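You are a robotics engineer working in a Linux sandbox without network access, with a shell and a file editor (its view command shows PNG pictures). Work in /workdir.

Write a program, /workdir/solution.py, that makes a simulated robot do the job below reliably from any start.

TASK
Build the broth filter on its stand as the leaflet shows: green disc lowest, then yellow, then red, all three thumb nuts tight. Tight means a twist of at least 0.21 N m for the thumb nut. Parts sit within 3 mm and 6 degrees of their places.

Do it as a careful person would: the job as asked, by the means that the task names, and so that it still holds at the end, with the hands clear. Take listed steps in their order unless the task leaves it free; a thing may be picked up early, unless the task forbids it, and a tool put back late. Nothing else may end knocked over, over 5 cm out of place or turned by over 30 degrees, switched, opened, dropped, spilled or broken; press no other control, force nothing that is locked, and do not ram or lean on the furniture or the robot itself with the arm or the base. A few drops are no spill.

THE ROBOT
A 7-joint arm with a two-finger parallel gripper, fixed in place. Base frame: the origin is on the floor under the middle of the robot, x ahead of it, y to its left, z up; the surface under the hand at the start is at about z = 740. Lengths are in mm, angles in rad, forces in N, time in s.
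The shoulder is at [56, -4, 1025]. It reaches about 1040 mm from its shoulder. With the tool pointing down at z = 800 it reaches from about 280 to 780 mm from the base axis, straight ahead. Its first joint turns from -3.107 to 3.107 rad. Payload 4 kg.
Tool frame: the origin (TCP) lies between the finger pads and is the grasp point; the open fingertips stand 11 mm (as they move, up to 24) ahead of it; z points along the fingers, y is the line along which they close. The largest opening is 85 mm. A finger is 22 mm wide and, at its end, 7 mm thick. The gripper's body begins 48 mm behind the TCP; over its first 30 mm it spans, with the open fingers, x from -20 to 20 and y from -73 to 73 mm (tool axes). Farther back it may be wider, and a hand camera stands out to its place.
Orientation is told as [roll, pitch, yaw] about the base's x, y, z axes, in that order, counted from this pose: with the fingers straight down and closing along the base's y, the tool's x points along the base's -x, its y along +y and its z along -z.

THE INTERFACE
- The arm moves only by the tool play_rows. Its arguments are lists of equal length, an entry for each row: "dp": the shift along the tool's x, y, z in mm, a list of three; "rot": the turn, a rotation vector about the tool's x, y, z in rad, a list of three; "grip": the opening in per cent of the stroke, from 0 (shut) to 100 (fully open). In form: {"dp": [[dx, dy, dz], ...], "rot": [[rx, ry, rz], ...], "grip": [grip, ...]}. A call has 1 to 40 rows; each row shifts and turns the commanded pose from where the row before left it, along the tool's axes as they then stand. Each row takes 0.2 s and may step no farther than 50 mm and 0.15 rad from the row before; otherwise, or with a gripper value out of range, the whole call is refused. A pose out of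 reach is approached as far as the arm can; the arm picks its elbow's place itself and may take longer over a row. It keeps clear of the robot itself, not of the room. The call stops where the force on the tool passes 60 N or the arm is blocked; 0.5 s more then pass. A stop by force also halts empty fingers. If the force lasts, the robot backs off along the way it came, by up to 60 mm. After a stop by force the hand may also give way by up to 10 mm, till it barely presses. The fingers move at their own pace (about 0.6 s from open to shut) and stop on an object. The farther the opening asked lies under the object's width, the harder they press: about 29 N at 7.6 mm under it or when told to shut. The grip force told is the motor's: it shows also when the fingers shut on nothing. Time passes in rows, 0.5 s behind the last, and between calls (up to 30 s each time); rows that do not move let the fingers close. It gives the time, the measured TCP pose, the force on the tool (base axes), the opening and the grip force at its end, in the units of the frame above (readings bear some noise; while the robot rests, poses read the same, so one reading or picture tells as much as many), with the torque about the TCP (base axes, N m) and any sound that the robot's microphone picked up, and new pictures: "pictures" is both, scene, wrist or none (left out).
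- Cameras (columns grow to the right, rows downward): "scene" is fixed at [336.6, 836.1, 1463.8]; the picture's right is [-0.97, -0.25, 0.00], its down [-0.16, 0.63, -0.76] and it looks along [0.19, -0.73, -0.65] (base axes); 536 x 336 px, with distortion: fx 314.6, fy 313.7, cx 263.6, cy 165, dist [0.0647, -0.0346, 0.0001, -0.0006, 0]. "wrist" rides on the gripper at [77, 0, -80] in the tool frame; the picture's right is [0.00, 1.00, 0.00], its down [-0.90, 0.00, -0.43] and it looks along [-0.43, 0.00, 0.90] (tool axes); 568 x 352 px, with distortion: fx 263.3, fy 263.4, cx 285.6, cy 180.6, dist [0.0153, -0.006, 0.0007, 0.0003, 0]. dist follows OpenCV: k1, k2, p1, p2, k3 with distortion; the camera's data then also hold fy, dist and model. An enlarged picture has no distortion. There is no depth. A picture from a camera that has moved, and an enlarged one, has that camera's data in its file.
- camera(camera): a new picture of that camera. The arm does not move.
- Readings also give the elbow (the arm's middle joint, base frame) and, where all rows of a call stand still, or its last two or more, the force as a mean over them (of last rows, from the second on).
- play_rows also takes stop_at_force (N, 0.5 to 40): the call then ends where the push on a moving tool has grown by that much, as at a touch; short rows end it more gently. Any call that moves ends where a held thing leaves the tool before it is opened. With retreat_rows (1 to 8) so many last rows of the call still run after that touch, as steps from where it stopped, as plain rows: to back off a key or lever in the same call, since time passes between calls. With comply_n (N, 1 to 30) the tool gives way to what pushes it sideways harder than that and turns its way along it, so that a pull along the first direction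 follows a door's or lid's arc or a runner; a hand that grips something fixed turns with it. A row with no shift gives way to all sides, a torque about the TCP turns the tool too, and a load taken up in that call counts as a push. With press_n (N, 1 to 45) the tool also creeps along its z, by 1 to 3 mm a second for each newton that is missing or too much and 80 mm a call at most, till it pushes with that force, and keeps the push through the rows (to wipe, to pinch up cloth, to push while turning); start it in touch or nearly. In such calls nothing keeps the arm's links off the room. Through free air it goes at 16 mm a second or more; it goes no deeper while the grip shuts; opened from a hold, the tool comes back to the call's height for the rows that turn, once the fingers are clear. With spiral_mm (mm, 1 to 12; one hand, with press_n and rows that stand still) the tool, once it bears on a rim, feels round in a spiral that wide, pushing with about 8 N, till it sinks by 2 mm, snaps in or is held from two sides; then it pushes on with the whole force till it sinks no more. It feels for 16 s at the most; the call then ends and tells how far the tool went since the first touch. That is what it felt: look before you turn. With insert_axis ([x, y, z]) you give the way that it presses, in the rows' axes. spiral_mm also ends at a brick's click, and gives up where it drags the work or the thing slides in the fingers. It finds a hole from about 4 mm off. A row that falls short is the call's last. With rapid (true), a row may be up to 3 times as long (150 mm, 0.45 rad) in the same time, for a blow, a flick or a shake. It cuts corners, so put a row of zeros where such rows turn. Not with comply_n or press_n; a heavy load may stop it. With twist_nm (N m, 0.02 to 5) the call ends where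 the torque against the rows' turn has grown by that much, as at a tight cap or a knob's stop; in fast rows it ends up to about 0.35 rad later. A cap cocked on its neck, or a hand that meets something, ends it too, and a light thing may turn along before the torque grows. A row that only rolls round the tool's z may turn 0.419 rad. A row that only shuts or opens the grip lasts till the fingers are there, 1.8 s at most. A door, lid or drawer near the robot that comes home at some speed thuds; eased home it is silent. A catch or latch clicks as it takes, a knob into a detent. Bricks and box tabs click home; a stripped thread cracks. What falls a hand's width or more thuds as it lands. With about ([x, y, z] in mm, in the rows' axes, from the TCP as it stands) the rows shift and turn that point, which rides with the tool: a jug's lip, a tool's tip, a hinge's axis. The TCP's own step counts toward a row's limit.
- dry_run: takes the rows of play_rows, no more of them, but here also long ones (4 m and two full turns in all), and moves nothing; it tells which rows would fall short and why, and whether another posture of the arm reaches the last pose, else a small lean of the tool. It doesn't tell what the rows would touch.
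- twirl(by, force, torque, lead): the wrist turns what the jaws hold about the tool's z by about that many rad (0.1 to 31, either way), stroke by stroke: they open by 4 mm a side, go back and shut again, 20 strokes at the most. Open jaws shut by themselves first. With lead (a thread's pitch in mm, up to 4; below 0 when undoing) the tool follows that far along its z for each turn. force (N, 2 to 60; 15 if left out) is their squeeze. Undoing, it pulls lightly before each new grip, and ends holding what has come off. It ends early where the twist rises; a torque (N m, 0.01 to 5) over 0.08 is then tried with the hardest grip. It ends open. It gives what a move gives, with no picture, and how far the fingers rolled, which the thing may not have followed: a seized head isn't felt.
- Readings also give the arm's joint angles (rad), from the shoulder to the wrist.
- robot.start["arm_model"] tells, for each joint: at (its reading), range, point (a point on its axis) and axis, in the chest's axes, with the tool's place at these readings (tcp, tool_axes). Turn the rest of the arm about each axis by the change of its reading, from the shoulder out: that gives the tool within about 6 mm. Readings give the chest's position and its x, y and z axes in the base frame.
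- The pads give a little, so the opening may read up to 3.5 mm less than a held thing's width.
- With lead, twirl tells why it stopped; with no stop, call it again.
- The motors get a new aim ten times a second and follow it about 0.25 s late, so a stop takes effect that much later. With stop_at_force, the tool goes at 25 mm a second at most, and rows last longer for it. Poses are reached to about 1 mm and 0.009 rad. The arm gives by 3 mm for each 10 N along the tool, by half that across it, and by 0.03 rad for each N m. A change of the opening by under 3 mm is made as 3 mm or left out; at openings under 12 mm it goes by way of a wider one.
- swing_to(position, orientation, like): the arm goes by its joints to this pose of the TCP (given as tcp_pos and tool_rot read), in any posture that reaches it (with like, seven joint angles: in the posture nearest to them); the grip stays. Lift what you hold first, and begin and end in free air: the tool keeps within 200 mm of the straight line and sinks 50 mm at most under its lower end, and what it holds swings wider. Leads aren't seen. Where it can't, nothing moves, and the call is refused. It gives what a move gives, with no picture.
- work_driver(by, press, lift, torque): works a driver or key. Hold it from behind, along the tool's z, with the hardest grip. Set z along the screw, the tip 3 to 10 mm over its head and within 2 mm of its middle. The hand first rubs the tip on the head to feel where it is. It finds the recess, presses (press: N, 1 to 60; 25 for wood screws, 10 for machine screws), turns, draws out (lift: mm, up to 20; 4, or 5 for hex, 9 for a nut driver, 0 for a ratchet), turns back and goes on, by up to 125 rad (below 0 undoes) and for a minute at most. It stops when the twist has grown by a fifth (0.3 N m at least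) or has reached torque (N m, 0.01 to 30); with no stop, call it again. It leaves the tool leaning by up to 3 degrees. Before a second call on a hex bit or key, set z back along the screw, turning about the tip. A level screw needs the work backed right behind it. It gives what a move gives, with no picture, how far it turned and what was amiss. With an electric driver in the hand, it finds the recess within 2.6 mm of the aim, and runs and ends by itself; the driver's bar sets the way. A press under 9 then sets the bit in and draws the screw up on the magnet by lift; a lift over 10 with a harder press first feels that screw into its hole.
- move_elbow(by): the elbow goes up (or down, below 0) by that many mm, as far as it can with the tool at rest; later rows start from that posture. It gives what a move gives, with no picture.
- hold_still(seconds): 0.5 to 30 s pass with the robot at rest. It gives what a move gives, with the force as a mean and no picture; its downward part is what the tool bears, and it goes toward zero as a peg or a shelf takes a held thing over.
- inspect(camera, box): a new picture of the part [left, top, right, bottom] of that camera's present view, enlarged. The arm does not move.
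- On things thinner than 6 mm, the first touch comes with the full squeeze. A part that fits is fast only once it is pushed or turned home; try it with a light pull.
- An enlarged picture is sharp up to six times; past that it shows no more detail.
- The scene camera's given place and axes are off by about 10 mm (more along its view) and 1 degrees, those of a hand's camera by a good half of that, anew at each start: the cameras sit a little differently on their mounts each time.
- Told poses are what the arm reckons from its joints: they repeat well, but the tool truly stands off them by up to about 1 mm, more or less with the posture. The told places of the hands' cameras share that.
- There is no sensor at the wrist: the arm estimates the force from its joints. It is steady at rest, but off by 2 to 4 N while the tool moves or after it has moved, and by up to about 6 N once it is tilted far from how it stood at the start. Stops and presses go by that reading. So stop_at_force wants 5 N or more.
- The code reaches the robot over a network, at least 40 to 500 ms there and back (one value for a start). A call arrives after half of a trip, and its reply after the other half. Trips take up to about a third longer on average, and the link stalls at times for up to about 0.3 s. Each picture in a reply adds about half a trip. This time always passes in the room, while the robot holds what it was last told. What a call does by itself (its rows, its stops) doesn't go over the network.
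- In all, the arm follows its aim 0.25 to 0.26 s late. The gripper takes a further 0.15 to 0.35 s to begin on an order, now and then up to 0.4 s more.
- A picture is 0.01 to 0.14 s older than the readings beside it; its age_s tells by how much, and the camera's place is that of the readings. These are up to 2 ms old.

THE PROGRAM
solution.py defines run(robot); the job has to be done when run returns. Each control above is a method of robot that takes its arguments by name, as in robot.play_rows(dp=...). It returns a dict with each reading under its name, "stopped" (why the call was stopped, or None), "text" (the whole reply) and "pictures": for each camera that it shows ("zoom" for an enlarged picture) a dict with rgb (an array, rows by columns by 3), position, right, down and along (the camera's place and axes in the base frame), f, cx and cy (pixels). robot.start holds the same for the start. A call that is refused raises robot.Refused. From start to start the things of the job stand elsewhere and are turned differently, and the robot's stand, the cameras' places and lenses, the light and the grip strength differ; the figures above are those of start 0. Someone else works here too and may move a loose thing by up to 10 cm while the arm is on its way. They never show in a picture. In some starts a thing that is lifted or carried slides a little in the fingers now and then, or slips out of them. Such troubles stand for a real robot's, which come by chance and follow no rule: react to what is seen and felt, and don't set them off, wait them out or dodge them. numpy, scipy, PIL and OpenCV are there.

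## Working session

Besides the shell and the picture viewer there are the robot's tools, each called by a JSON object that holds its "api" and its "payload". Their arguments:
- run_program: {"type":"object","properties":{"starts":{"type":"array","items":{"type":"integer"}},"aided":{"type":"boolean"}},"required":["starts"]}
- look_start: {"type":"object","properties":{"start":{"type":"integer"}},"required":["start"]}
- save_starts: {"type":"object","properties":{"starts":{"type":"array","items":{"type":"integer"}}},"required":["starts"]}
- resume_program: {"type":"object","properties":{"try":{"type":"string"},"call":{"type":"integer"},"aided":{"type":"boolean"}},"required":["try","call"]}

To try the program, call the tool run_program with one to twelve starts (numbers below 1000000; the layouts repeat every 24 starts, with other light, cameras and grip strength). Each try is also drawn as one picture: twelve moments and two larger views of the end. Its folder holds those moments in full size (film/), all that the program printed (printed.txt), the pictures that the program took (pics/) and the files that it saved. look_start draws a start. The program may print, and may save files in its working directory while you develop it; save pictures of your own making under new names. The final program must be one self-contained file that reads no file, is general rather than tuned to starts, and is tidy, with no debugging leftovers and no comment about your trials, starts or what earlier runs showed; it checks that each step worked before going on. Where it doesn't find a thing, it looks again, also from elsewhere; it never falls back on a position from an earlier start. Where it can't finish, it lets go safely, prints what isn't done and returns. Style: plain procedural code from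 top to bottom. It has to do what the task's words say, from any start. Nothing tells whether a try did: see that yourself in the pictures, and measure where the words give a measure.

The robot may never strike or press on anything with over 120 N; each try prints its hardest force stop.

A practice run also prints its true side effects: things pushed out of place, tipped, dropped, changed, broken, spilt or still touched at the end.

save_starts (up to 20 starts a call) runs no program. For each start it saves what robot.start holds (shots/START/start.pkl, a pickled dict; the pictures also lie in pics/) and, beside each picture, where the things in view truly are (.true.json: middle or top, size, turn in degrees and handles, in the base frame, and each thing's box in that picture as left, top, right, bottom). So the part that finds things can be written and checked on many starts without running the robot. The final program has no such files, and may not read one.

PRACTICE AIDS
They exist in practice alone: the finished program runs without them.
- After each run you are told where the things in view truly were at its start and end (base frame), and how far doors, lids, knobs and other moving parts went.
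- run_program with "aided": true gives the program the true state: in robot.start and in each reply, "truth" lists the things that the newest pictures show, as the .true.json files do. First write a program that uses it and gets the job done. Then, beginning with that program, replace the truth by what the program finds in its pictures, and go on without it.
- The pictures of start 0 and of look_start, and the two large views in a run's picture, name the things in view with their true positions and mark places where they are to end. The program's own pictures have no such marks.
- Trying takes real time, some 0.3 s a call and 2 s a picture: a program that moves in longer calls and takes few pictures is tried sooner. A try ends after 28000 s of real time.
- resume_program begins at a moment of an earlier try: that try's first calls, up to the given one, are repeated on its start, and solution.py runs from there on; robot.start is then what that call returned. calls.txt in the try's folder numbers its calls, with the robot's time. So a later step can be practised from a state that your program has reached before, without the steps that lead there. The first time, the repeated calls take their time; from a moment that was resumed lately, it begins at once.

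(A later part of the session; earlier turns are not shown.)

{"api": "run_program", "payload": {"starts": [6], "aided": true}}

```text
start 6: the program ran to its end; ended at 6 s after 15 calls; force stops 0; side effects: none; picture: runs/003_start6/film.png
truly, at the start (base frame, mm): filter stand middle [324.0, 415.0, 874.0], turned -45.0 degrees; steel beaker middle [43.0, 430.0, 781.0], turned -48.0 degrees; funnel plate middle [397.0, 195.0, 753.0], turned -43.0 degrees; seal ring middle [191.0, 281.0, 749.0], turned 112.0 degrees; fine filter disc middle [70.0, 691.0, 753.0], turned -39.0 degrees; seal ring middle [235.0, 607.0, 749.0], turned -66.0 degrees; medium filter disc middle [372.0, 575.0, 753.0], turned -164.0 degrees; seal ring middle [-71.0, 594.0, 749.0], turned -42.0 degrees; coarse filter disc middle [160.0, 496.0, 753.0], turned 52.0 degrees; seal ring middle [308.0, 709.0, 749.0], turned 48.0 degrees; filter hopper middle [525.0, 331.0, 769.0], turned -46.0 degrees; long sleeve middle [538.0, 52.0, 794.0], turned -46.0 degrees; thick washer middle [741.0, 173.0, 744.0], turned -27.0 degrees; long sleeve middle [578.0, 90.0, 794.0], turned -46.0 degrees; thick washer middle [668.0, 110.0, 744.0], turned 128.0 degrees; long sleeve middle [618.0, 128.0, 794.0], turned -46.0 degrees
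truly, at the end (base frame, mm): filter stand middle [324.0, 415.0, 874.0], turned -45.0 degrees; steel beaker middle [43.0, 430.0, 781.0], turned -48.0 degrees; funnel plate middle [397.0, 195.0, 753.0], turned -43.0 degrees; seal ring middle [191.0, 281.0, 749.0], turned 112.0 degrees; fine filter disc middle [70.0, 691.0, 753.0], turned -39.0 degrees; seal ring middle [235.0, 607.0, 749.0], turned -66.0 degrees; medium filter disc middle [372.0, 575.0, 753.0], turned -164.0 degrees; seal ring middle [-71.0, 594.0, 749.0], turned -42.0 degrees; coarse filter disc middle [160.0, 496.0, 753.0], turned 52.0 degrees; seal ring middle [308.0, 709.0, 749.0], turned 48.0 degrees; filter hopper middle [525.0, 331.0, 769.0], turned -46.0 degrees; thick washer middle [741.0, 173.0, 744.0], turned -27.0 degrees; thick washer middle [593.0, 206.0, 750.0], turned 134.0 degrees; thumb nut middle [662.0, 226.0, 748.0], turned 5.0 degrees; thumb nut middle [493.0, 70.0, 760.0], turned 73.0 degrees; leaflet middle [728.0, 401.0, 873.0], turned -48.0 degrees
e": "long sleeve", "centre": [578.0, 90.0, 794.0], "size": [18.0, 18.0, 85.0], "yaw": -46.0, "tilt": 0, "foot_top_z": [752.0, 837.0]}, {"name": "thick washer", "centre": [668.0, 110.0, 744.0], "size": [22.0, 22.0, 8.0], "yaw": 128.0, "tilt": 0, "foot_top_z": [740.0, 748.0]}, {"name": "long sleeve", "centre": [618.0, 128.0, 794.0], "size": [18.0, 18.0, 85.0], "yaw": -46.0, "tilt": 0, "foot_top_z": [752.0, 837.0]}]
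4.77 times; it has an f, cx and cy of its own {'position': array([  95.8,   51.3, 1809.2]), 'right': array([ 0.8194, -0.5732,  0.    ]), 'down': array([-0.5306, -0.7586, -0.3782]), 'along': array([ 0.2168,  0.3099, -0.9257]), 'f': 1999.2, 'cx': -129.1, 'cy': 782.5, 'age_s': 0.089, 'rgb': (332, 536, 3)}
4.76 times; it has an f, cx and cy of its own {'position': array([  95.8,   51.3, 1809.2]), 'right': array([ 0.8194, -0.5732,  0.    ]), 'down': array([-0.5306, -0.7586, -0.3782]), 'along': array([ 0.2168,  0.3099, -0.9257]), 'f': 1994.5, 'cx': -570.6, 'cy': 777.5, 'age_s': 0.049, 'rgb': (332, 536, 3)}
4.74 times; it has an f, cx and cy of its own {'position': array([  95.8,   51.3, 1809.2]), 'right': array([ 0.8194, -0.5732,  0.    ]), 'down': array([-0.5306, -0.7586, -0.3782]), 'along': array([ 0.2168,  0.3099, -0.9257]), 'f': 1987.4, 'cx': -104.1, 'cy': 544.4, 'age_s': 0.095, 'rgb': (332, 536, 3)}
4.44 times; it has an f, cx and cy of its own {'position': array([  95.8,   51.3, 1809.2]), 'right': array([ 0.8194, -0.5732,  0.    ]), 'down': array([-0.5306, -0.7586, -0.3782]), 'along': array([ 0.2168,  0.3099, -0.9257]), 'f': 1858.5, 'cx': -493.9, 'cy': 463.2, 'age_s': 0.075, 'rgb': (332, 536, 3)}
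time_s: 3.0
tcp_pos: [519.4, 300.9, 1149.3]
tool_rot: [-0.004, 0.002, 0.782]
contact_force: [-1.0, 0.6, 1.0]
wrist_torque: [-0.17, -0.35, -0.24]
finger_gap: 85.2
grasp_force: 0.0
joint angles: [0.309, 0.766, -1.035, 0.604, 0.71, 1.976, 3.058]
elbow: [337.1, 79.0, 1331.9]
joints allow a turn about the tool's z of: [6.283, 0.0]
chest position: [-0.1, 0.2, 1024.8]
chest axes: [[1.0, 0.0001, 0.0], [-0.0001, 1.0, 0.0], [0.0, 0.0, 1.0]]
time_s: 4.5
tcp_pos: [560.1, 359.1, 1120.9]
tool_rot: [0.003, -0.347, 0.775]
contact_force: [0.3, -0.4, -0.2]
wrist_torque: [-0.14, -0.17, -0.22]
finger_gap: 85.2
grasp_force: 0.0
joint angles: [0.117, 0.689, -1.115, 1.007, 0.693, 1.407, 2.92]
elbow: [323.0, 22.3, 1353.1]
joints allow a turn about the tool's z of: [6.283, -0.175]
chest position: [-0.1, 0.2, 1024.8]
chest axes: [[1.0, 0.0, 0.0], [0.0, 1.0, 0.0], [0.0, 0.0, 1.0]]
```

```bash
cd /workdir; ls runs/003_start6 runs/003_start6/pics; cat runs/003_start6/calls.txt | head -20; cat > /tmp/mont.py <<'EOF'
import sys,cv2,numpy as np
out=sys.argv[1];cols=int(sys.argv[2]);sc=float(sys.argv[3])
ims=[cv2.imread(f) for f in sys.argv[4:]]
names=[f.split('/')[-1] for f in sys.argv[4:]]
ims=[cv2.resize(i,None,fx=sc,fy=sc,interpolation=cv2.INTER_AREA if sc<1 else cv2.INTER_CUBIC) for i in ims]
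h=max(i.shape[0] for i in ims);w=max(i.shape[1] for i in ims)
rows=(len(ims)+cols-1)//cols
M=np.zeros((rows*h,cols*w,3),np.uint8)
for k,i in enumerate(ims):
    i=i.copy();cv2.putText(i,names[k][:-4],(2,12),0,0.4,(0,255,255),1)
    M[k//cols*h:k//cols*h+i.shape[0],k%cols*w:k%cols*w+i.shape[1]]=i
cv2.imwrite(out,M)
EOF
cp /tmp/mont.py /workdir/mont.py; python mont.py /tmp/a.png 2 1.5 $(ls runs/003_start6/pics/*zoom*.png | head -4); python mont.py /tmp/b.png 3 1 $(ls runs/003_start6/pics/*zoom*.png | tail -9)
```

```text
runs/003_start6:
calls.txt
film
film.png
pics
printed.txt
solution.py

runs/003_start6/pics:
000_scene.json
000_scene.png
000_wrist.json
000_wrist.png
001_zoom.json
001_zoom.png
002_zoom.json
002_zoom.png
003_zoom.json
003_zoom.png
004_zoom.json
004_zoom.png
005_scene.json
005_scene.png
005_wrist.json
005_wrist.png
006_scene.json
006_scene.png
006_wrist.json
006_wrist.png
007_zoom.json
007_zoom.png
008_zoom.json
008_zoom.png
009_zoom.json
009_zoom.png
010_zoom.json
010_zoom.png
011_zoom.json
011_zoom.png
012_zoom.json
012_zoom.png
013_zoom.json
013_zoom.png
014_zoom.json
014_zoom.png
015_zoom.json
015_zoom.png
1 0.1 s inspect
2 0.2 s inspect
3 0.4 s inspect
4 0.6 s inspect
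5 3.0 s play_rows
6 4.5 s play_rows
7 4.7 s inspect
8 4.9 s inspect
9 5.1 s inspect
10 5.2 s inspect
11 5.4 s inspect
12 5.6 s inspect
13 5.8 s inspect
14 5.9 s inspect
15 6.1 s inspect
```

View /tmp/a.png

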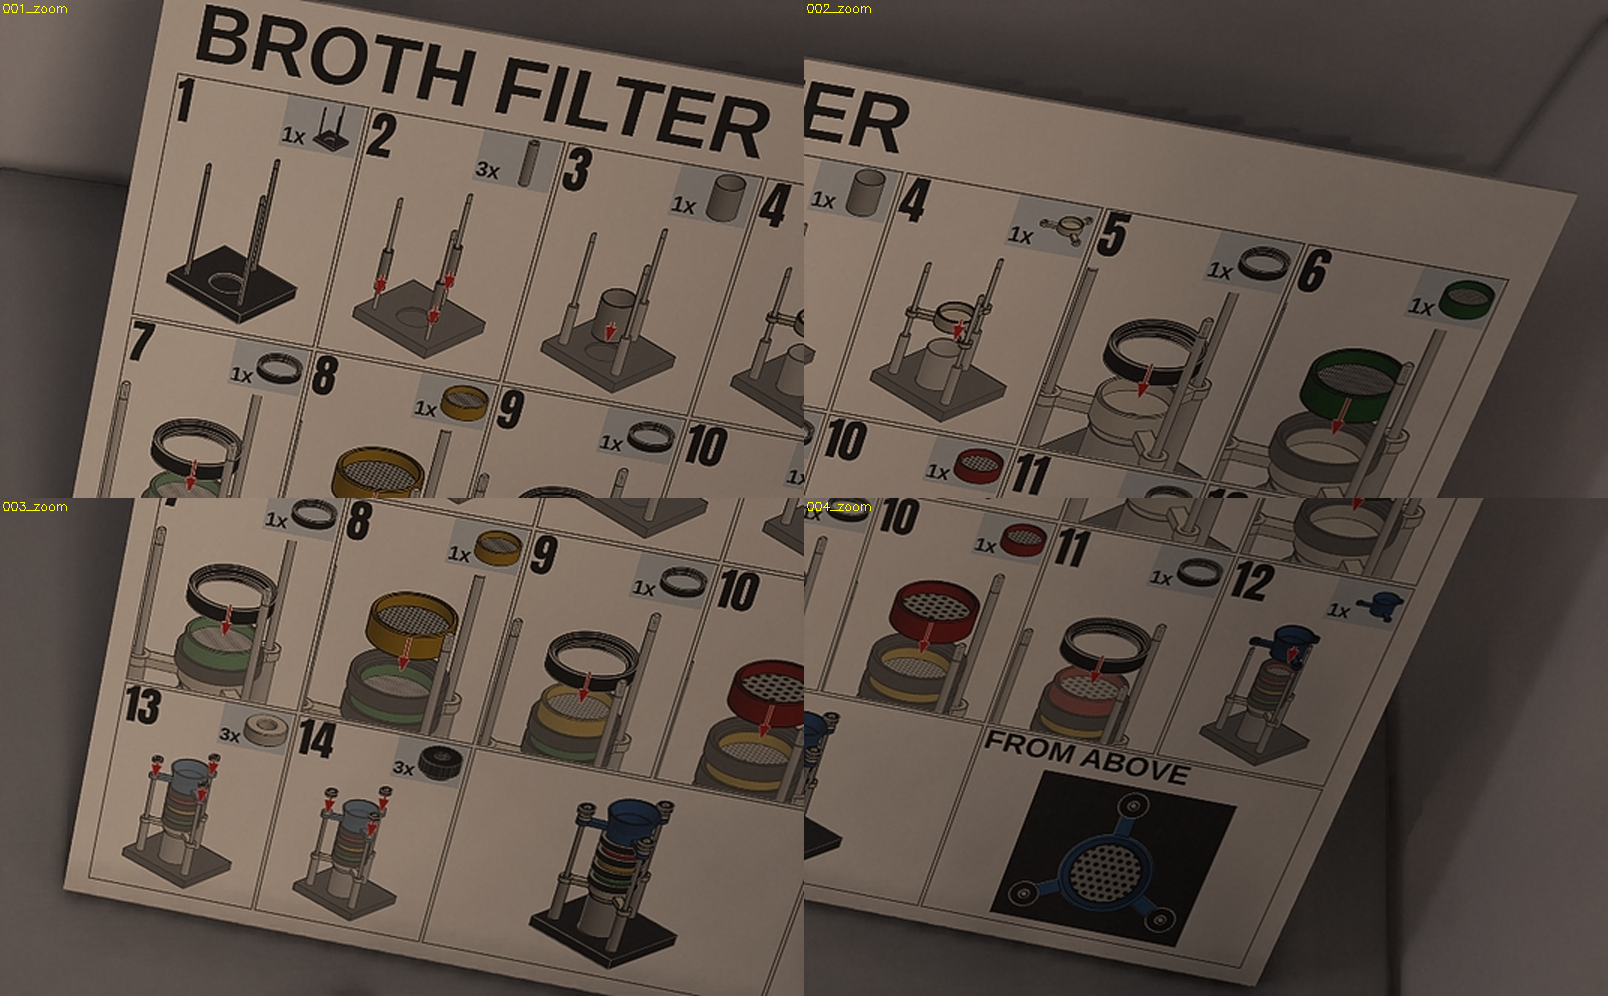

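View /tmp/b.png

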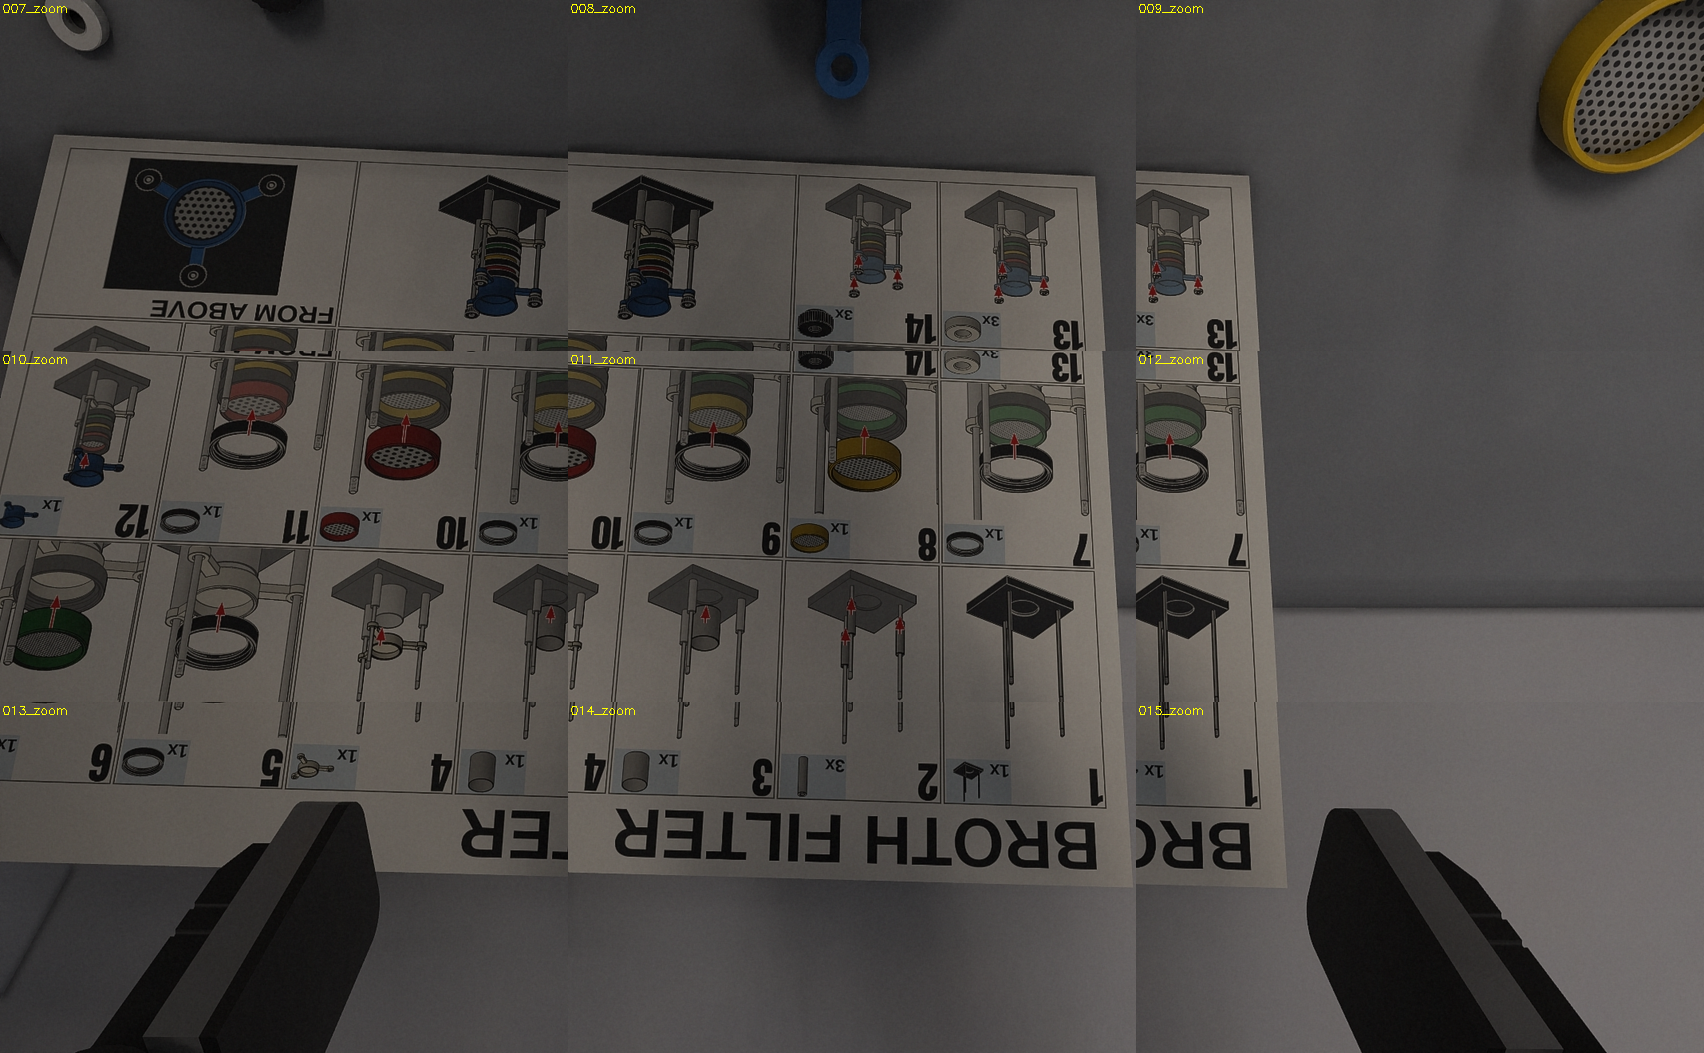

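```bash
cd /workdir; mkdir -p dev
cat > dev/base0.py <<'EOF'
import numpy as np, cv2, json, pickle
from scipy.spatial.transform import Rotation as Rot
R0=np.diag([-1.,1,-1])
def Rof(r): return Rot.from_euler('xyz',r).as_matrix()@R0
def rpy(R): return Rot.from_matrix(R@R0).as_euler('xyz')
S={}
LOG=[]
def upd(r,tag=''):
    if 'tcp_pos' in r: S['st']=r
    LOG.append((tag,{k:v for k,v in r.items()},{k:v for k,v in S['st'].items() if k not in('pictures','truth')}))
    return r
def pose(): return np.array(S['st']['tcp_pos']),Rof(S['st']['tool_rot'])
def move(p,R,g=100,step=40,tag='',**kw):
    p0,Ra=pose();p=np.array(p,float)
    rv=Rot.from_matrix(Ra.T@R).as_rotvec()
    n=int(max(1,np.ceil(np.linalg.norm(p-p0)/step),np.ceil(np.linalg.norm(rv)/0.13)))
    dp=[];Rc=Ra
    for i in range(n):
        dp.append((Rc.T@(p-p0)/n).tolist());Rc=Rc@Rot.from_rotvec(rv/n).as_matrix()
    r=upd(S['robot'].play_rows(dp=dp,rot=[(rv/n).tolist()]*n,grip=[g]*n,**kw),tag)
    p1,R1=pose()
    print('move',tag,np.round(p,1),'err',np.round(p1-p,1),np.round(Rot.from_matrix(R1@R.T).as_rotvec(),3),r['stopped'],r['contact_force'],r['finger_gap'],r['joint angles'])
    return r
def wcam():
    p,R=pose()
    return p+R@np.array([77,0,-80.]),R@np.array([[0,1,0],[-.9038,0,-.428],[-.428,0,.9038]]).T
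def zoom(pt,rad,tag='',cam='wrist'):
    c=S['robot'].start['pictures'][cam]
    if cam=='wrist': o,A=wcam()
    else: o,A=c['position'],np.array([c['right'],c['down'],c['along']]).T
    v=A.T@(np.array(pt)-o);u=c['f']*v[:2]/v[2]+[c['cx'],c['cy']];h=c['f']*rad/v[2]
    H,W=c['rgb'].shape[:2]
    box=[int(max(0,u[0]-h)),int(max(0,u[1]-h)),int(min(W,u[0]+h)),int(min(H,u[1]+h))]
    try: r=upd(S['robot'].inspect(camera=cam,box=box),tag)
    except Exception as e: print('zoom fail',box,e);return
    print('zoom',tag,box,r['text'][-60:],r['pictures']['zoom']['rgb'].shape)
    return r
def begin(robot):
    S['robot']=robot;S['st']=robot.start;upd(robot.start,'start')
def save(): pickle.dump(LOG,open('log.pkl','wb'))
EOF
cat > dev/e1.py <<'EOF'
def run(robot):
    begin(robot)
    R=Rof([0,0,0])
    move([361,-287,1090],Rof([0,0,1.5]))
    R=Rof([0,0,3.0]);move([361,-287,1090],R)
    def over(pt,h,off,yaw=3.0,tilt=0):
        R=Rof([0,tilt,yaw]); 
        p=np.array(pt,float)+[0,0,h]-R[:,0]*off*[1,1,0]
        return p,R
    def visit(name,pt,h,rad,offs=(77,0)):
        for off in offs:
            p,R=over(pt,h,off)
            r=move(p,R,tag=name,pictures='wrist')
            zoom(pt,rad,name)
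        print([ (t['name'],t['centre'],t['size'],t['yaw'],t['tilt']) for t in r['truth']['things']] if isinstance(r['truth'],dict) else r['truth'])
    visit('sleeve',[455,-351,800],130,70,(77,-40))
    visit('nut',[440,-270,760],130,25,(77,-40))
    visit('washer',[392,-419,745],130,25,(77,-40))
    visit('funnel',[416,-136,755],130,90,(77,-20))
    visit('hopper',[611,-128,770],140,90,(100,))
    move([500,-128,1080],R)
    visit('stand',[581,57,880],190,100,(77,))
    zoom([581,57,755],50)
    zoom([581,57,1008],95)
    visit('beaker',[401,19,781],290,50,(77,))
    move([330,230,1080],R)
    visit('ring',[370,211,750],90,50,(77,0))
    visit('disc',[486,243,750],90,50,(77,0))
    move([450,450,1150],R,pictures='scene')
    zoom([450,450,1220],130,cam='scene')
    move([450,450,1150],Rof([0,0,1.7]),g=20,pictures='scene')
    zoom([450,450,1220],130,cam='scene')
    move([450,450,1150],Rof([0,0,4.8]),g=20,pictures='scene')
    zoom([450,450,1220],130,cam='scene')
    save()
EOF
cat dev/base0.py dev/e1.py > solution.py
```

```text
(no output)
```

{"api": "run_program", "payload": {"starts": [0], "aided": true}}

```text
start 0: the program ran to its end; ended at 46 s after 42 calls; force stops 0; side effects: none; picture: runs/004_start0/film.png
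truly, at the start (base frame, mm): filter stand middle [581.0, 57.0, 874.0], turned -178.0 degrees; steel beaker middle [401.0, 19.0, 781.0], turned 17.0 degrees; funnel plate middle [416.0, -136.0, 753.0], turned -86.0 degrees; seal ring middle [370.0, 211.0, 749.0], turned 172.0 degrees; fine filter disc middle [498.0, 454.0, 753.0], turned -90.0 degrees; seal ring middle [510.0, 344.0, 749.0], turned -98.0 degrees; medium filter disc middle [486.0, 243.0, 753.0], turned -90.0 degrees; seal ring middle [394.0, 429.0, 749.0], turned -101.0 degrees; coarse filter disc middle [644.0, 214.0, 753.0], turned -175.0 degrees; seal ring middle [666.0, 464.0, 749.0], turned -105.0 degrees; filter hopper middle [611.0, -128.0, 769.0], turned -87.0 degrees; long sleeve middle [401.0, -345.0, 794.0], turned -96.0 degrees; thick washer middle [516.0, -463.0, 744.0], turned 78.0 degrees; long sleeve middle [455.0, -351.0, 794.0], turned -96.0 degrees; thick washer middle [392.0, -419.0, 744.0], turned -171.0 degrees; long sleeve middle [510.0, -357.0, 794.0], turned -96.0 degrees
truly, at the end (base frame, mm): filter stand middle [581.0, 57.0, 874.0], turned -178.0 degrees; steel beaker middle [401.0, 19.0, 781.0], turned 17.0 degrees; funnel plate middle [416.0, -136.0, 753.0], turned -86.0 degrees; seal ring middle [370.0, 211.0, 749.0], turned 172.0 degrees; fine filter disc middle [498.0, 454.0, 753.0], turned -90.0 degrees; seal ring middle [510.0, 344.0, 749.0], turned -98.0 degrees; medium filter disc middle [486.0, 243.0, 753.0], turned -90.0 degrees; seal ring middle [394.0, 429.0, 749.0], turned -101.0 degrees; coarse filter disc middle [644.0, 214.0, 753.0], turned -175.0 degrees; seal ring middle [666.0, 464.0, 749.0], turned -105.0 degrees; filter hopper middle [611.0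, -128.0, 769.0], turned -87.0 degrees; long sleeve middle [401.0, -345.0, 794.0], turned -96.0 degrees; thick washer middle [516.0, -463.0, 744.0], turned 78.0 degrees; long sleeve middle [455.0, -351.0, 794.0], turned -96.0 degrees; thick washer middle [392.0, -419.0, 744.0], turned -171.0 degrees; long sleeve middle [510.0, -357.0, 794.0], turned -96.0 degrees
3.0, 18.0], 'yaw': 172.0, 'tilt': 0, 'foot_top_z': [740.0, 758.0]}, {'name': 'fine filter disc', 'centre': [498.0, 454.0, 753.0], 'size': [72.0, 72.0, 26.0], 'yaw': -90.0, 'tilt': 0, 'foot_top_z': [740.0, 766.0]}, {'name': 'seal ring', 'centre': [510.0, 344.0, 749.0], 'size': [83.0, 83.0, 18.0], 'yaw': -98.0, 'tilt': 0, 'foot_top_z': [740.0, 758.0]}, {'name': 'medium filter disc', 'centre': [486.0, 243.0, 753.0], 'size': [72.0, 72.0, 26.0], 'yaw': -90.0, 'tilt': 0, 'foot_top_z': [740.0, 766.0]}, {'name': 'seal ring', 'centre': [394.0, 429.0, 749.0], 'size': [83.0, 83.0, 18.0], 'yaw': -101.0, 'tilt': 0, 'foot_top_z': [740.0, 758.0]}, {'name': 'coarse filter disc', 'centre': [644.0, 214.0, 753.0], 'size': [72.0, 72.0, 26.0], 'yaw': -175.0, 'tilt': 0, 'foot_top_z': [740.0, 766.0]}, {'name': 'seal ring', 'centre': [666.0, 464.0, 749.0], 'size': [83.0, 83.0, 18.0], 'yaw': -105.0, 'tilt': 0, 'foot_top_z': [740.0, 758.0]}, {'name': 'filter hopper', 'centre': [611.0, -128.0, 769.0], 'size': [154.0, 137.0, 58.0], 'yaw': -87.0, 'tilt': 0, 'foot_top_z': [740.0, 798.0]}, {'name': 'long sleeve', 'centre': [401.0, -345.0, 794.0], 'size': [18.0, 18.0, 85.0], 'yaw': -96.0, 'tilt': 0, 'foot_top_z': [752.0, 837.0]}, {'name': 'long sleeve', 'centre': [455.0, -351.0, 794.0], 'size': [18.0, 18.0, 85.0], 'yaw': -96.0, 'tilt': 0, 'foot_top_z': [752.0, 837.0]}, {'name': 'long sleeve', 'centre': [510.0, -357.0, 794.0], 'size': [18.0, 18.0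, 85.0], 'yaw': -96.0, 'tilt': 0, 'foot_top_z': [752.0, 837.0]}, {'name': 'thumb nut', 'centre': [336.0, -256.0, 748.0], 'size': [28.0, 28.0, 16.0], 'yaw': -101.0, 'tilt': 0, 'foot_top_z': [740.0, 756.0]}, {'name': 'thumb nut', 'centre': [439.0, -285.0, 760.0], 'size': [28.0, 28.0, 16.0], 'yaw': -134.0, 'tilt': 0, 'foot_top_z': [752.0, 768.0]}]
move  [ 450.  450. 1150.] err [-2.4 -3.4 -5.5] [ 0.001 -0.012 -0.002] None [-2.2, -1.6, 1.1] 85.1 [0.805, 0.843, -0.401, 0.264, 0.346, 2.044, -1.059]
zoom  [166, 23, 343, 200] 1.89 times; it has an f, cx and cy of its own (332, 536, 3)
move  [ 450.  450. 1150.] err [-2.5 -2.9 -4.8] [ 0.003 -0.01   0.584] None [-2.4, -0.7, 1.8] 16.8 [0.86, 0.827, 0.019, 0.265, -0.012, 2.04, -1.709]
zoom  [166, 23, 343, 200] 1.89 times; it has an f, cx and cy of its own (332, 536, 3)
move  [ 450.  450. 1150.] err [-1.6 -2.9 -3.5] [ 1.600e-02 -1.000e-03 -1.067e+00] None [-2.7, -0.6, 0.3] 16.8 [0.84, 0.827, -0.098, 0.262, 0.08, 2.039, -0.276]
zoom  [166, 23, 343, 200] 1.89 times; it has an f, cx and cy of its own (332, 536, 3)
```

```bash
cd /workdir; ls -t runs | head -1; R=runs/004_start0; ls $R; grep -E '^(move|zoom)' $R/printed.txt | cut -c1-200; cut -c1-300 $R/printed.txt | grep -v -E '^(move|zoom)' | head -2; python mont.py /tmp/a.png 3 1 $(ls $R/pics/*zoom*.png | head -12);python mont.py /tmp/b.png 3 1 $(ls $R/pics/*zoom*.png | tail -n +13)
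```

```text
004_start0
calls.txt
film
film.png
log.pkl
pics
printed.txt
solution.py
move  [ 361. -287. 1090.] err [ 0.8  0.2 -0.2] [ 0.     0.002 -0.002] None [-0.7, 0.0, 0.0] 85.1 [-0.867, 0.257, -0.141, 1.421, 0.037, 1.468, -0.916]
move  [ 361. -287. 1090.] err [-0.7  0.  -0.2] [-0.002 -0.002  0.002] None [-1.3, -0.4, 0.1] 85.1 [-1.049, 0.271, -0.386, 1.422, 0.103, 1.466, 0.525]
move sleeve [ 378.8 -340.1  930. ] err [ 0.3  0.  -1.1] [ 0.     0.    -0.002] None [-1.2, -0.1, 1.9] 85.1 [-1.056, 0.513, -0.356, 1.609, 0.197, 1.054, 0.503]
zoom sleeve [187, 0, 383, 153] 2.31 times; it has an f, cx and cy of its own (351, 568, 3)
move sleeve [ 494.6 -356.6  930. ] err [0.3 1.  0.9] [-0.001 -0.002 -0.002] None [-2.3, -2.1, 1.5] 85.1 [-0.867, 0.717, -0.347, 1.23, 0.241, 1.232, 0.377]
zoom sleeve [210, 121, 363, 274] 2.30 times; it has an f, cx and cy of its own (351, 568, 3)
move nut [ 363.8 -259.1  890. ] err [-1.2 -0.9  0.1] [-0.002 -0.003 -0.   ] None [-0.6, -0.6, 0.2] 85.1 [-0.983, 0.436, -0.365, 1.897, 0.204, 0.841, 0.37]
zoom nut [249, 20, 318, 89] 5.12 times; it has an f, cx and cy of its own (351, 568, 3)
move nut [ 479.6 -275.6  890. ] err [ 0.9 -0.5 -1. ] [0.008 0.006 0.004] None [-3.8, -1.8, -0.4] 85.1 [-0.801, 0.646, -0.354, 1.522, 0.241, 1.028, 0.248]
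zoom nut [258, 170, 313, 225] 6.38 times; it has an f, cx and cy of its own (351, 568, 3)
move washer [ 315.8 -408.1  875. ] err [-0.5  0.6  1.1] [ 0.001 -0.004 -0.001] None [-1.2, -0.9, -0.1] 85.1 [-1.243, 0.614, -0.354, 1.634, 0.248, 0.937, 0.658]
zoom washer [252, 21, 321, 90] 5.12 times; it has an f, cx and cy of its own (351, 568, 3)
move washer [ 431.6 -424.6  875. ] err [ 0.   0.6 -0.7] [-0.004  0.005 -0.003] None [-1.2, -0.5, 0.4] 85.1 [-1.016, 0.778, -0.316, 1.306, 0.255, 1.096, 0.525]
zoom washer [258, 170, 313, 225] 6.38 times; it has an f, cx and cy of its own (351, 568, 3)
move funnel [ 339.8 -125.1  885. ] err [-1.3 -1.1  0. ] [-0.003 -0.005 -0.   ] None [-0.8, -0.3, 1.6] 85.1 [-0.78, 0.271, -0.422, 2.183, 0.169, 0.712, 0.101]
zoom funnel [158, 0, 408, 179] 1.97 times; it has an f, cx and cy of its own (351, 568, 3)
move funnel [ 435.8 -138.8  885. ] err [ 0.4  0.5 -0.5] [0.003 0.004 0.005] None [-4.1, -1.3, 0.2] 85.1 [-0.656, 0.463, -0.414, 1.888, 0.241, 0.845, -0.017]
zoom funnel [183, 75, 389, 280] 1.72 times; it has an f, cx and cy of its own (351, 568, 3)
move hopper [ 512.  -113.9  910. ] err [ 0.2  0.1 -0.4] [ 0.003 -0.    -0.005] None [-2.0, -2.0, 0.0] 85.1 [-0.513, 0.546, -0.4, 1.637, 0.237, 1.007, -0.106]
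zoom hopper [160, 0, 411, 146] 2.27 times; it has an f, cx and cy of its own (351, 568, 3)
move  [ 500. -128. 1080.] err [-0.5  0.4  1.4] [-0.003 -0.007  0.005] None [-1.4, -1.9, 0.6] 85.1 [-0.553, 0.377, -0.412, 1.309, 0.15, 1.478, 0.017]
move stand [ 504.8   67.9 1070. ] err [ 0.7 -0.5 -0.8] [0.001 0.004 0.002] None [-3.5, -1.2, 0.6] 85.1 [-0.182, 0.384, -0.497, 1.354, 0.18, 1.45, -0.447]
zoom stand [177, 0, 393, 164] 2.15 times; it has an f, cx and cy of its own (351, 568, 3)
zoom  [248, 18, 322, 92] 4.77 times; it has an f, cx and cy of its own (351, 568, 3)
zoom  [89, 0, 481, 253] 1.39 times; it has an f, cx and cy of its own (351, 568, 3)
move beaker [ 324.8   29.9 1071. ] err [0.4 1.2 0.3] [-0.002  0.002 -0.005] None [-1.6, -1.2, 1.4] 85.1 [-0.377, -0.094, -0.435, 1.857, -0.04, 1.374, -0.194]
zoom beaker [246, 16, 325, 94] 4.53 times; it has an f, cx and cy of its own (351, 568, 3)
move  [ 330.  230. 1080.] err [-1.1 -1.3  0.5] [-0.    -0.002  0.   ] None [-1.8, 0.2, 0.4] 85.1 [-0.014, 0.175, -0.85, 1.618, 0.134, 1.407, -0.991]
move ring [293.8 221.9 840. ] err [ 0.5  0.5 -0.3] [-0.    -0.002  0.   ] None [-1.3, -0.6, -0.7] 85.1 [0.265, 0.469, -0.648, 2.185, 0.487, 0.628, -1.405]
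zoom ring [201, 0, 372, 142] 2.49 times; it has an f, cx and cy of its own (351, 568, 3)
move ring [370. 211. 840.] err [-1.   0.9  0.1] [0.    0.002 0.002] None [-1.8, -1.5, 0.9] 85.1 [0.147, 0.553, -0.627, 2.025, 0.487, 0.716, -1.218]
zoom ring [215, 103, 357, 245] 2.47 times; it has an f, cx and cy of its own (351, 568, 3)
move disc [409.8 253.9 840. ] err [ 0.5 -0.2 -0.1] [0.    0.002 0.   ] None [-2.0, -0.5, 0.3] 85.1 [0.211, 0.649, -0.616, 1.834, 0.497, 0.819, -1.222]
zoom disc [199, 0, 371, 142] 2.49 times; it has an f, cx and cy of its own (351, 568, 3)
move disc [486. 243. 840.] err [ 0.2 -0.3 -0.5] [0.001 0.007 0.   ] None [-2.1, 0.7, -0.2] 85.1 [0.15, 0.747, -0.597, 1.625, 0.492, 0.929, -1.065]
zoom disc [214, 105, 356, 246] 2.49 times; it has an f, cx and cy of its own (351, 568, 3)
move  [ 450.  450. 1150.] err [-2.4 -3.4 -5.5] [ 0.001 -0.012 -0.002] None [-2.2, -1.6, 1.1] 85.1 [0.805, 0.843, -0.401, 0.264, 0.346, 2.044, -1.059]
zoom  [166, 23, 343, 200] 1.89 times; it has an f, cx and cy of its own (332, 536, 3)
move  [ 450.  450. 1150.] err [-2.5 -2.9 -4.8] [ 0.003 -0.01   0.584] None [-2.4, -0.7, 1.8] 16.8 [0.86, 0.827, 0.019, 0.265, -0.012, 2.04, -1.709]
zoom  [166, 23, 343, 200] 1.89 times; it has an f, cx and cy of its own (332, 536, 3)
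move  [ 450.  450. 1150.] err [-1.6 -2.9 -3.5] [ 1.600e-02 -1.000e-03 -1.067e+00] None [-2.7, -0.6, 0.3] 16.8 [0.84, 0.827, -0.098, 0.262, 0.08, 2.039, -0.276]
zoom  [166, 23, 343, 200] 1.89 times; it has an f, cx and cy of its own (332, 536, 3)
[{'name': 'filter stand', 'centre': [581.0, 57.0, 874.0], 'size': [180.0, 160.0, 268.0], 'yaw': -178.0, 'tilt': 0, 'foot_top_z': [740.0, 1008.0]}, {'name': 'steel beaker', 'centre': [401.0, 19.0, 781.0], 'size': [64.0, 64.0, 82.0], 'yaw': 17.0, 'tilt': 0, 'foot_top_z': [740.0, 822.0]}, {'name': 'fun
[{'name': 'filter stand', 'centre': [581.0, 57.0, 874.0], 'size': [180.0, 160.0, 268.0], 'yaw': -178.0, 'tilt': 0, 'foot_top_z': [740.0, 1008.0]}, {'name': 'steel beaker', 'centre': [401.0, 19.0, 781.0], 'size': [64.0, 64.0, 82.0], 'yaw': 17.0, 'tilt': 0, 'foot_top_z': [740.0, 822.0]}, {'name': 'fun
```

View /tmp/a.png

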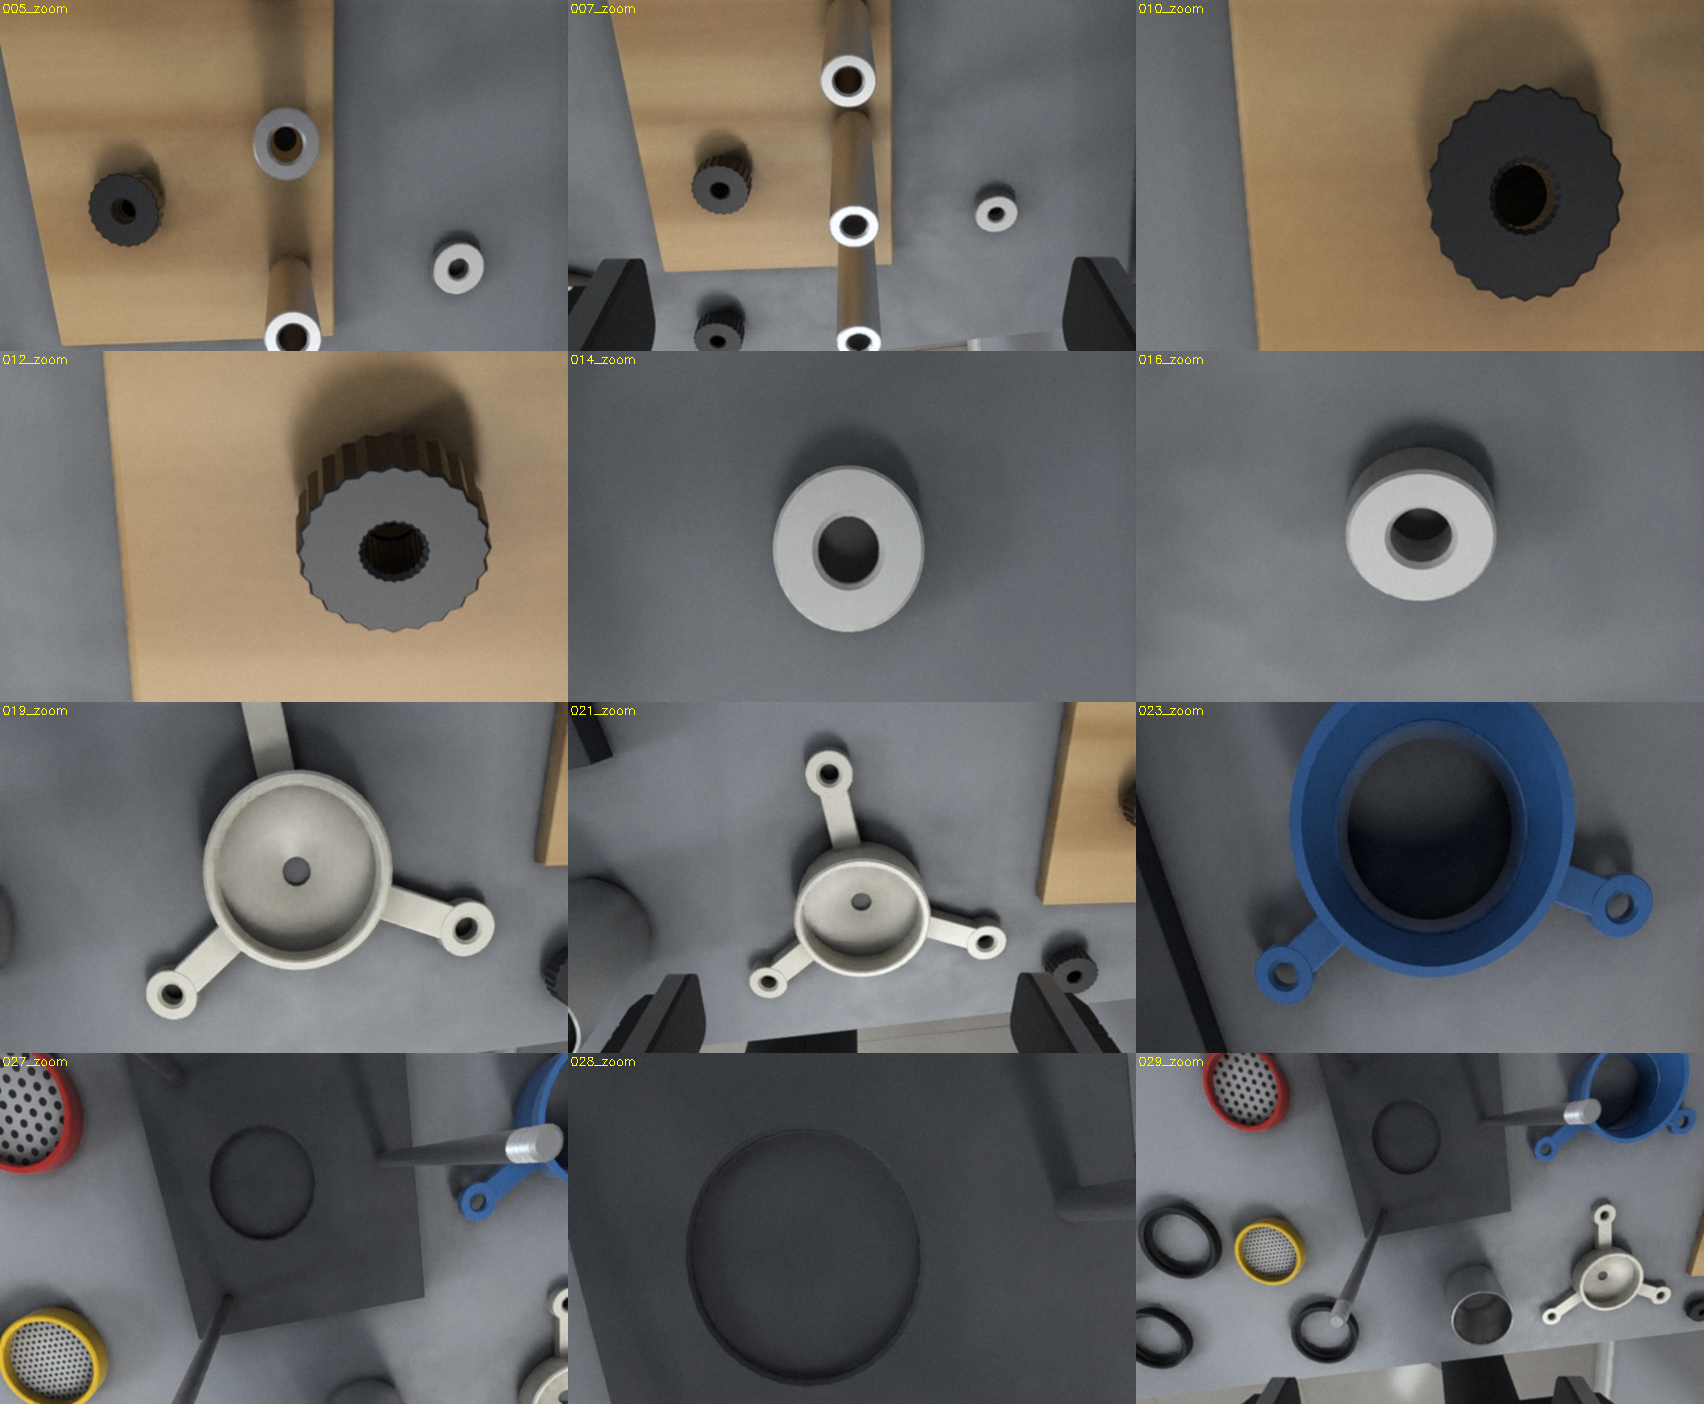

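View /tmp/b.png

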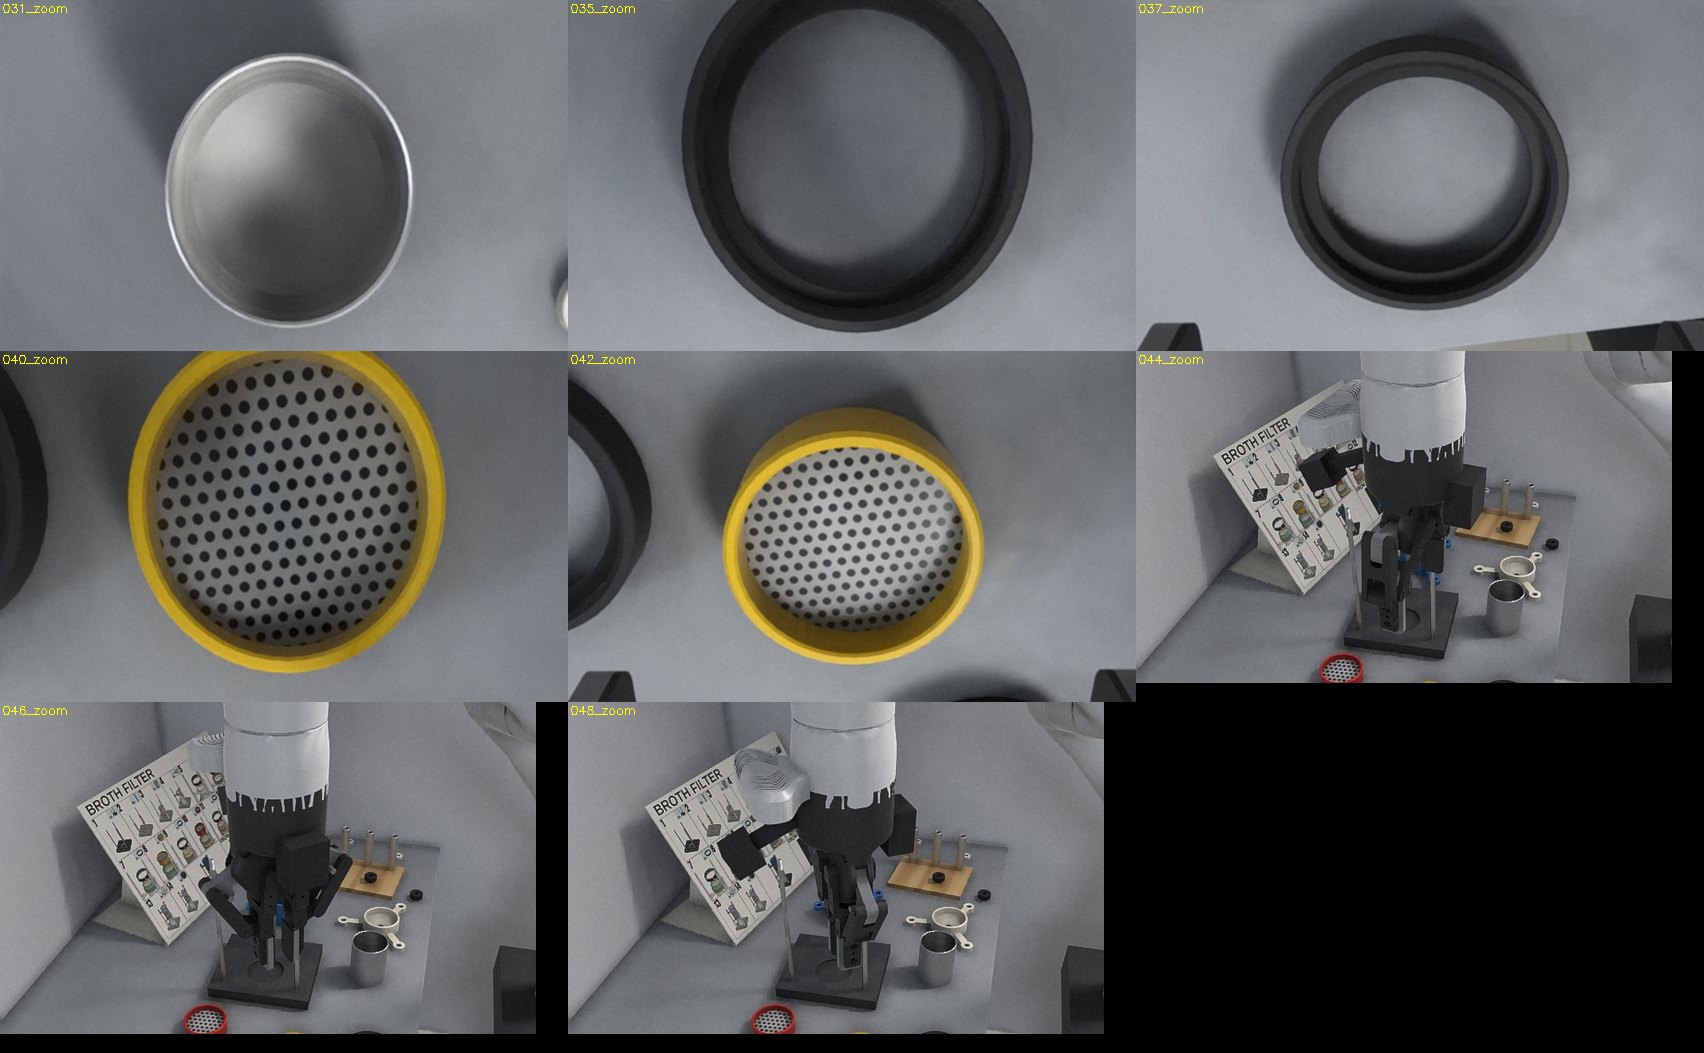

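```bash
cd /workdir; cat > dev/e2.py <<'EOF'
def frame(z,x):
    z=np.array(z,float);z/=np.linalg.norm(z);x=np.array(x,float);x=x-z*(x@z);x/=np.linalg.norm(x)
    return np.array([x,np.cross(z,x),z]).T
def swing(p,R,tag=''):
    r=upd(S['robot'].swing_to(position=list(map(float,p)),orientation=rpy(R).tolist()),tag);print(r['text'][:60].replace('\n',' '),r['joint angles']);return r
def run(robot):
    begin(robot)
    move([361,-287,1090],Rof([0,0,1.5]))
    R=Rof([0,0,3.0]);move([361,-287,1090],R)
    # fine positioning
    for tgt in ([400,-287,1000],[403,-285,1000],[403,-285,980],[403.5,-285,980],[403.5,-284.5,980]):
        for k in range(4): move(tgt,R,tag='fine')
    for k in range(3):
        r=upd(robot.play_rows(dp=[[0,0,0]],rot=[[0,0,0]],grip=[100]));print('zero',r['tcp_pos'],r['tool_rot'])
    for k in range(8):
        r=upd(robot.play_rows(dp=[[0.2,0,0]],rot=[[0,0,0]],grip=[100]));print('x.2',r['tcp_pos'],r['tool_rot'])
    for k in range(8):
        r=upd(robot.play_rows(dp=[[-0.2,0,0]],rot=[[0,0,0]],grip=[100]));print('-x.2',r['tcp_pos'],r['tool_rot'])
    for k in range(8):
        r=upd(robot.play_rows(dp=[[0,0,10]],rot=[[0,0,0]],grip=[100]));print('z10',r['tcp_pos'],r['tool_rot'])
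    move([400,-200,1090],R)
    move([350,200,1090],R)
    move([400,330,1090],R)
    # oblique views
    def obl(name,pt,az,el,d,rad):
        v=np.array([np.cos(el)*np.cos(az),np.cos(el)*np.sin(az),-np.sin(el)])
        e2=el-0.44
        z=np.array([np.cos(e2)*np.cos(az),np.cos(e2)*np.sin(az),-np.sin(e2)])
        R=frame(z,[0,0,1]);p=np.array(pt)-v*d-R@[77,0,-80.]
        return p,R
    c=robot.start['pictures']['scene']
    ctr=c['position']+c['along']*520-c['down']*40
    z=-c['right']
    for g in (100,):
        R=frame(z,-c['down']);swing(ctr+z*90,R);zoom(ctr,150,'side',cam='scene')
    R=frame(z,c['along'])
    for g in (100,75,20,0):
        move(ctr+z*90,R,g=g);move(ctr+z*90,R,g=g,pictures='wrist');zoom(ctr,150,'front',cam='scene')
    R=frame(z,-c['along']);swing(ctr+z*90,R);zoom(ctr,150,'front2',cam='scene')
    save()
EOF
cat dev/base0.py dev/e2.py > solution.py
```

```text
(no output)
```

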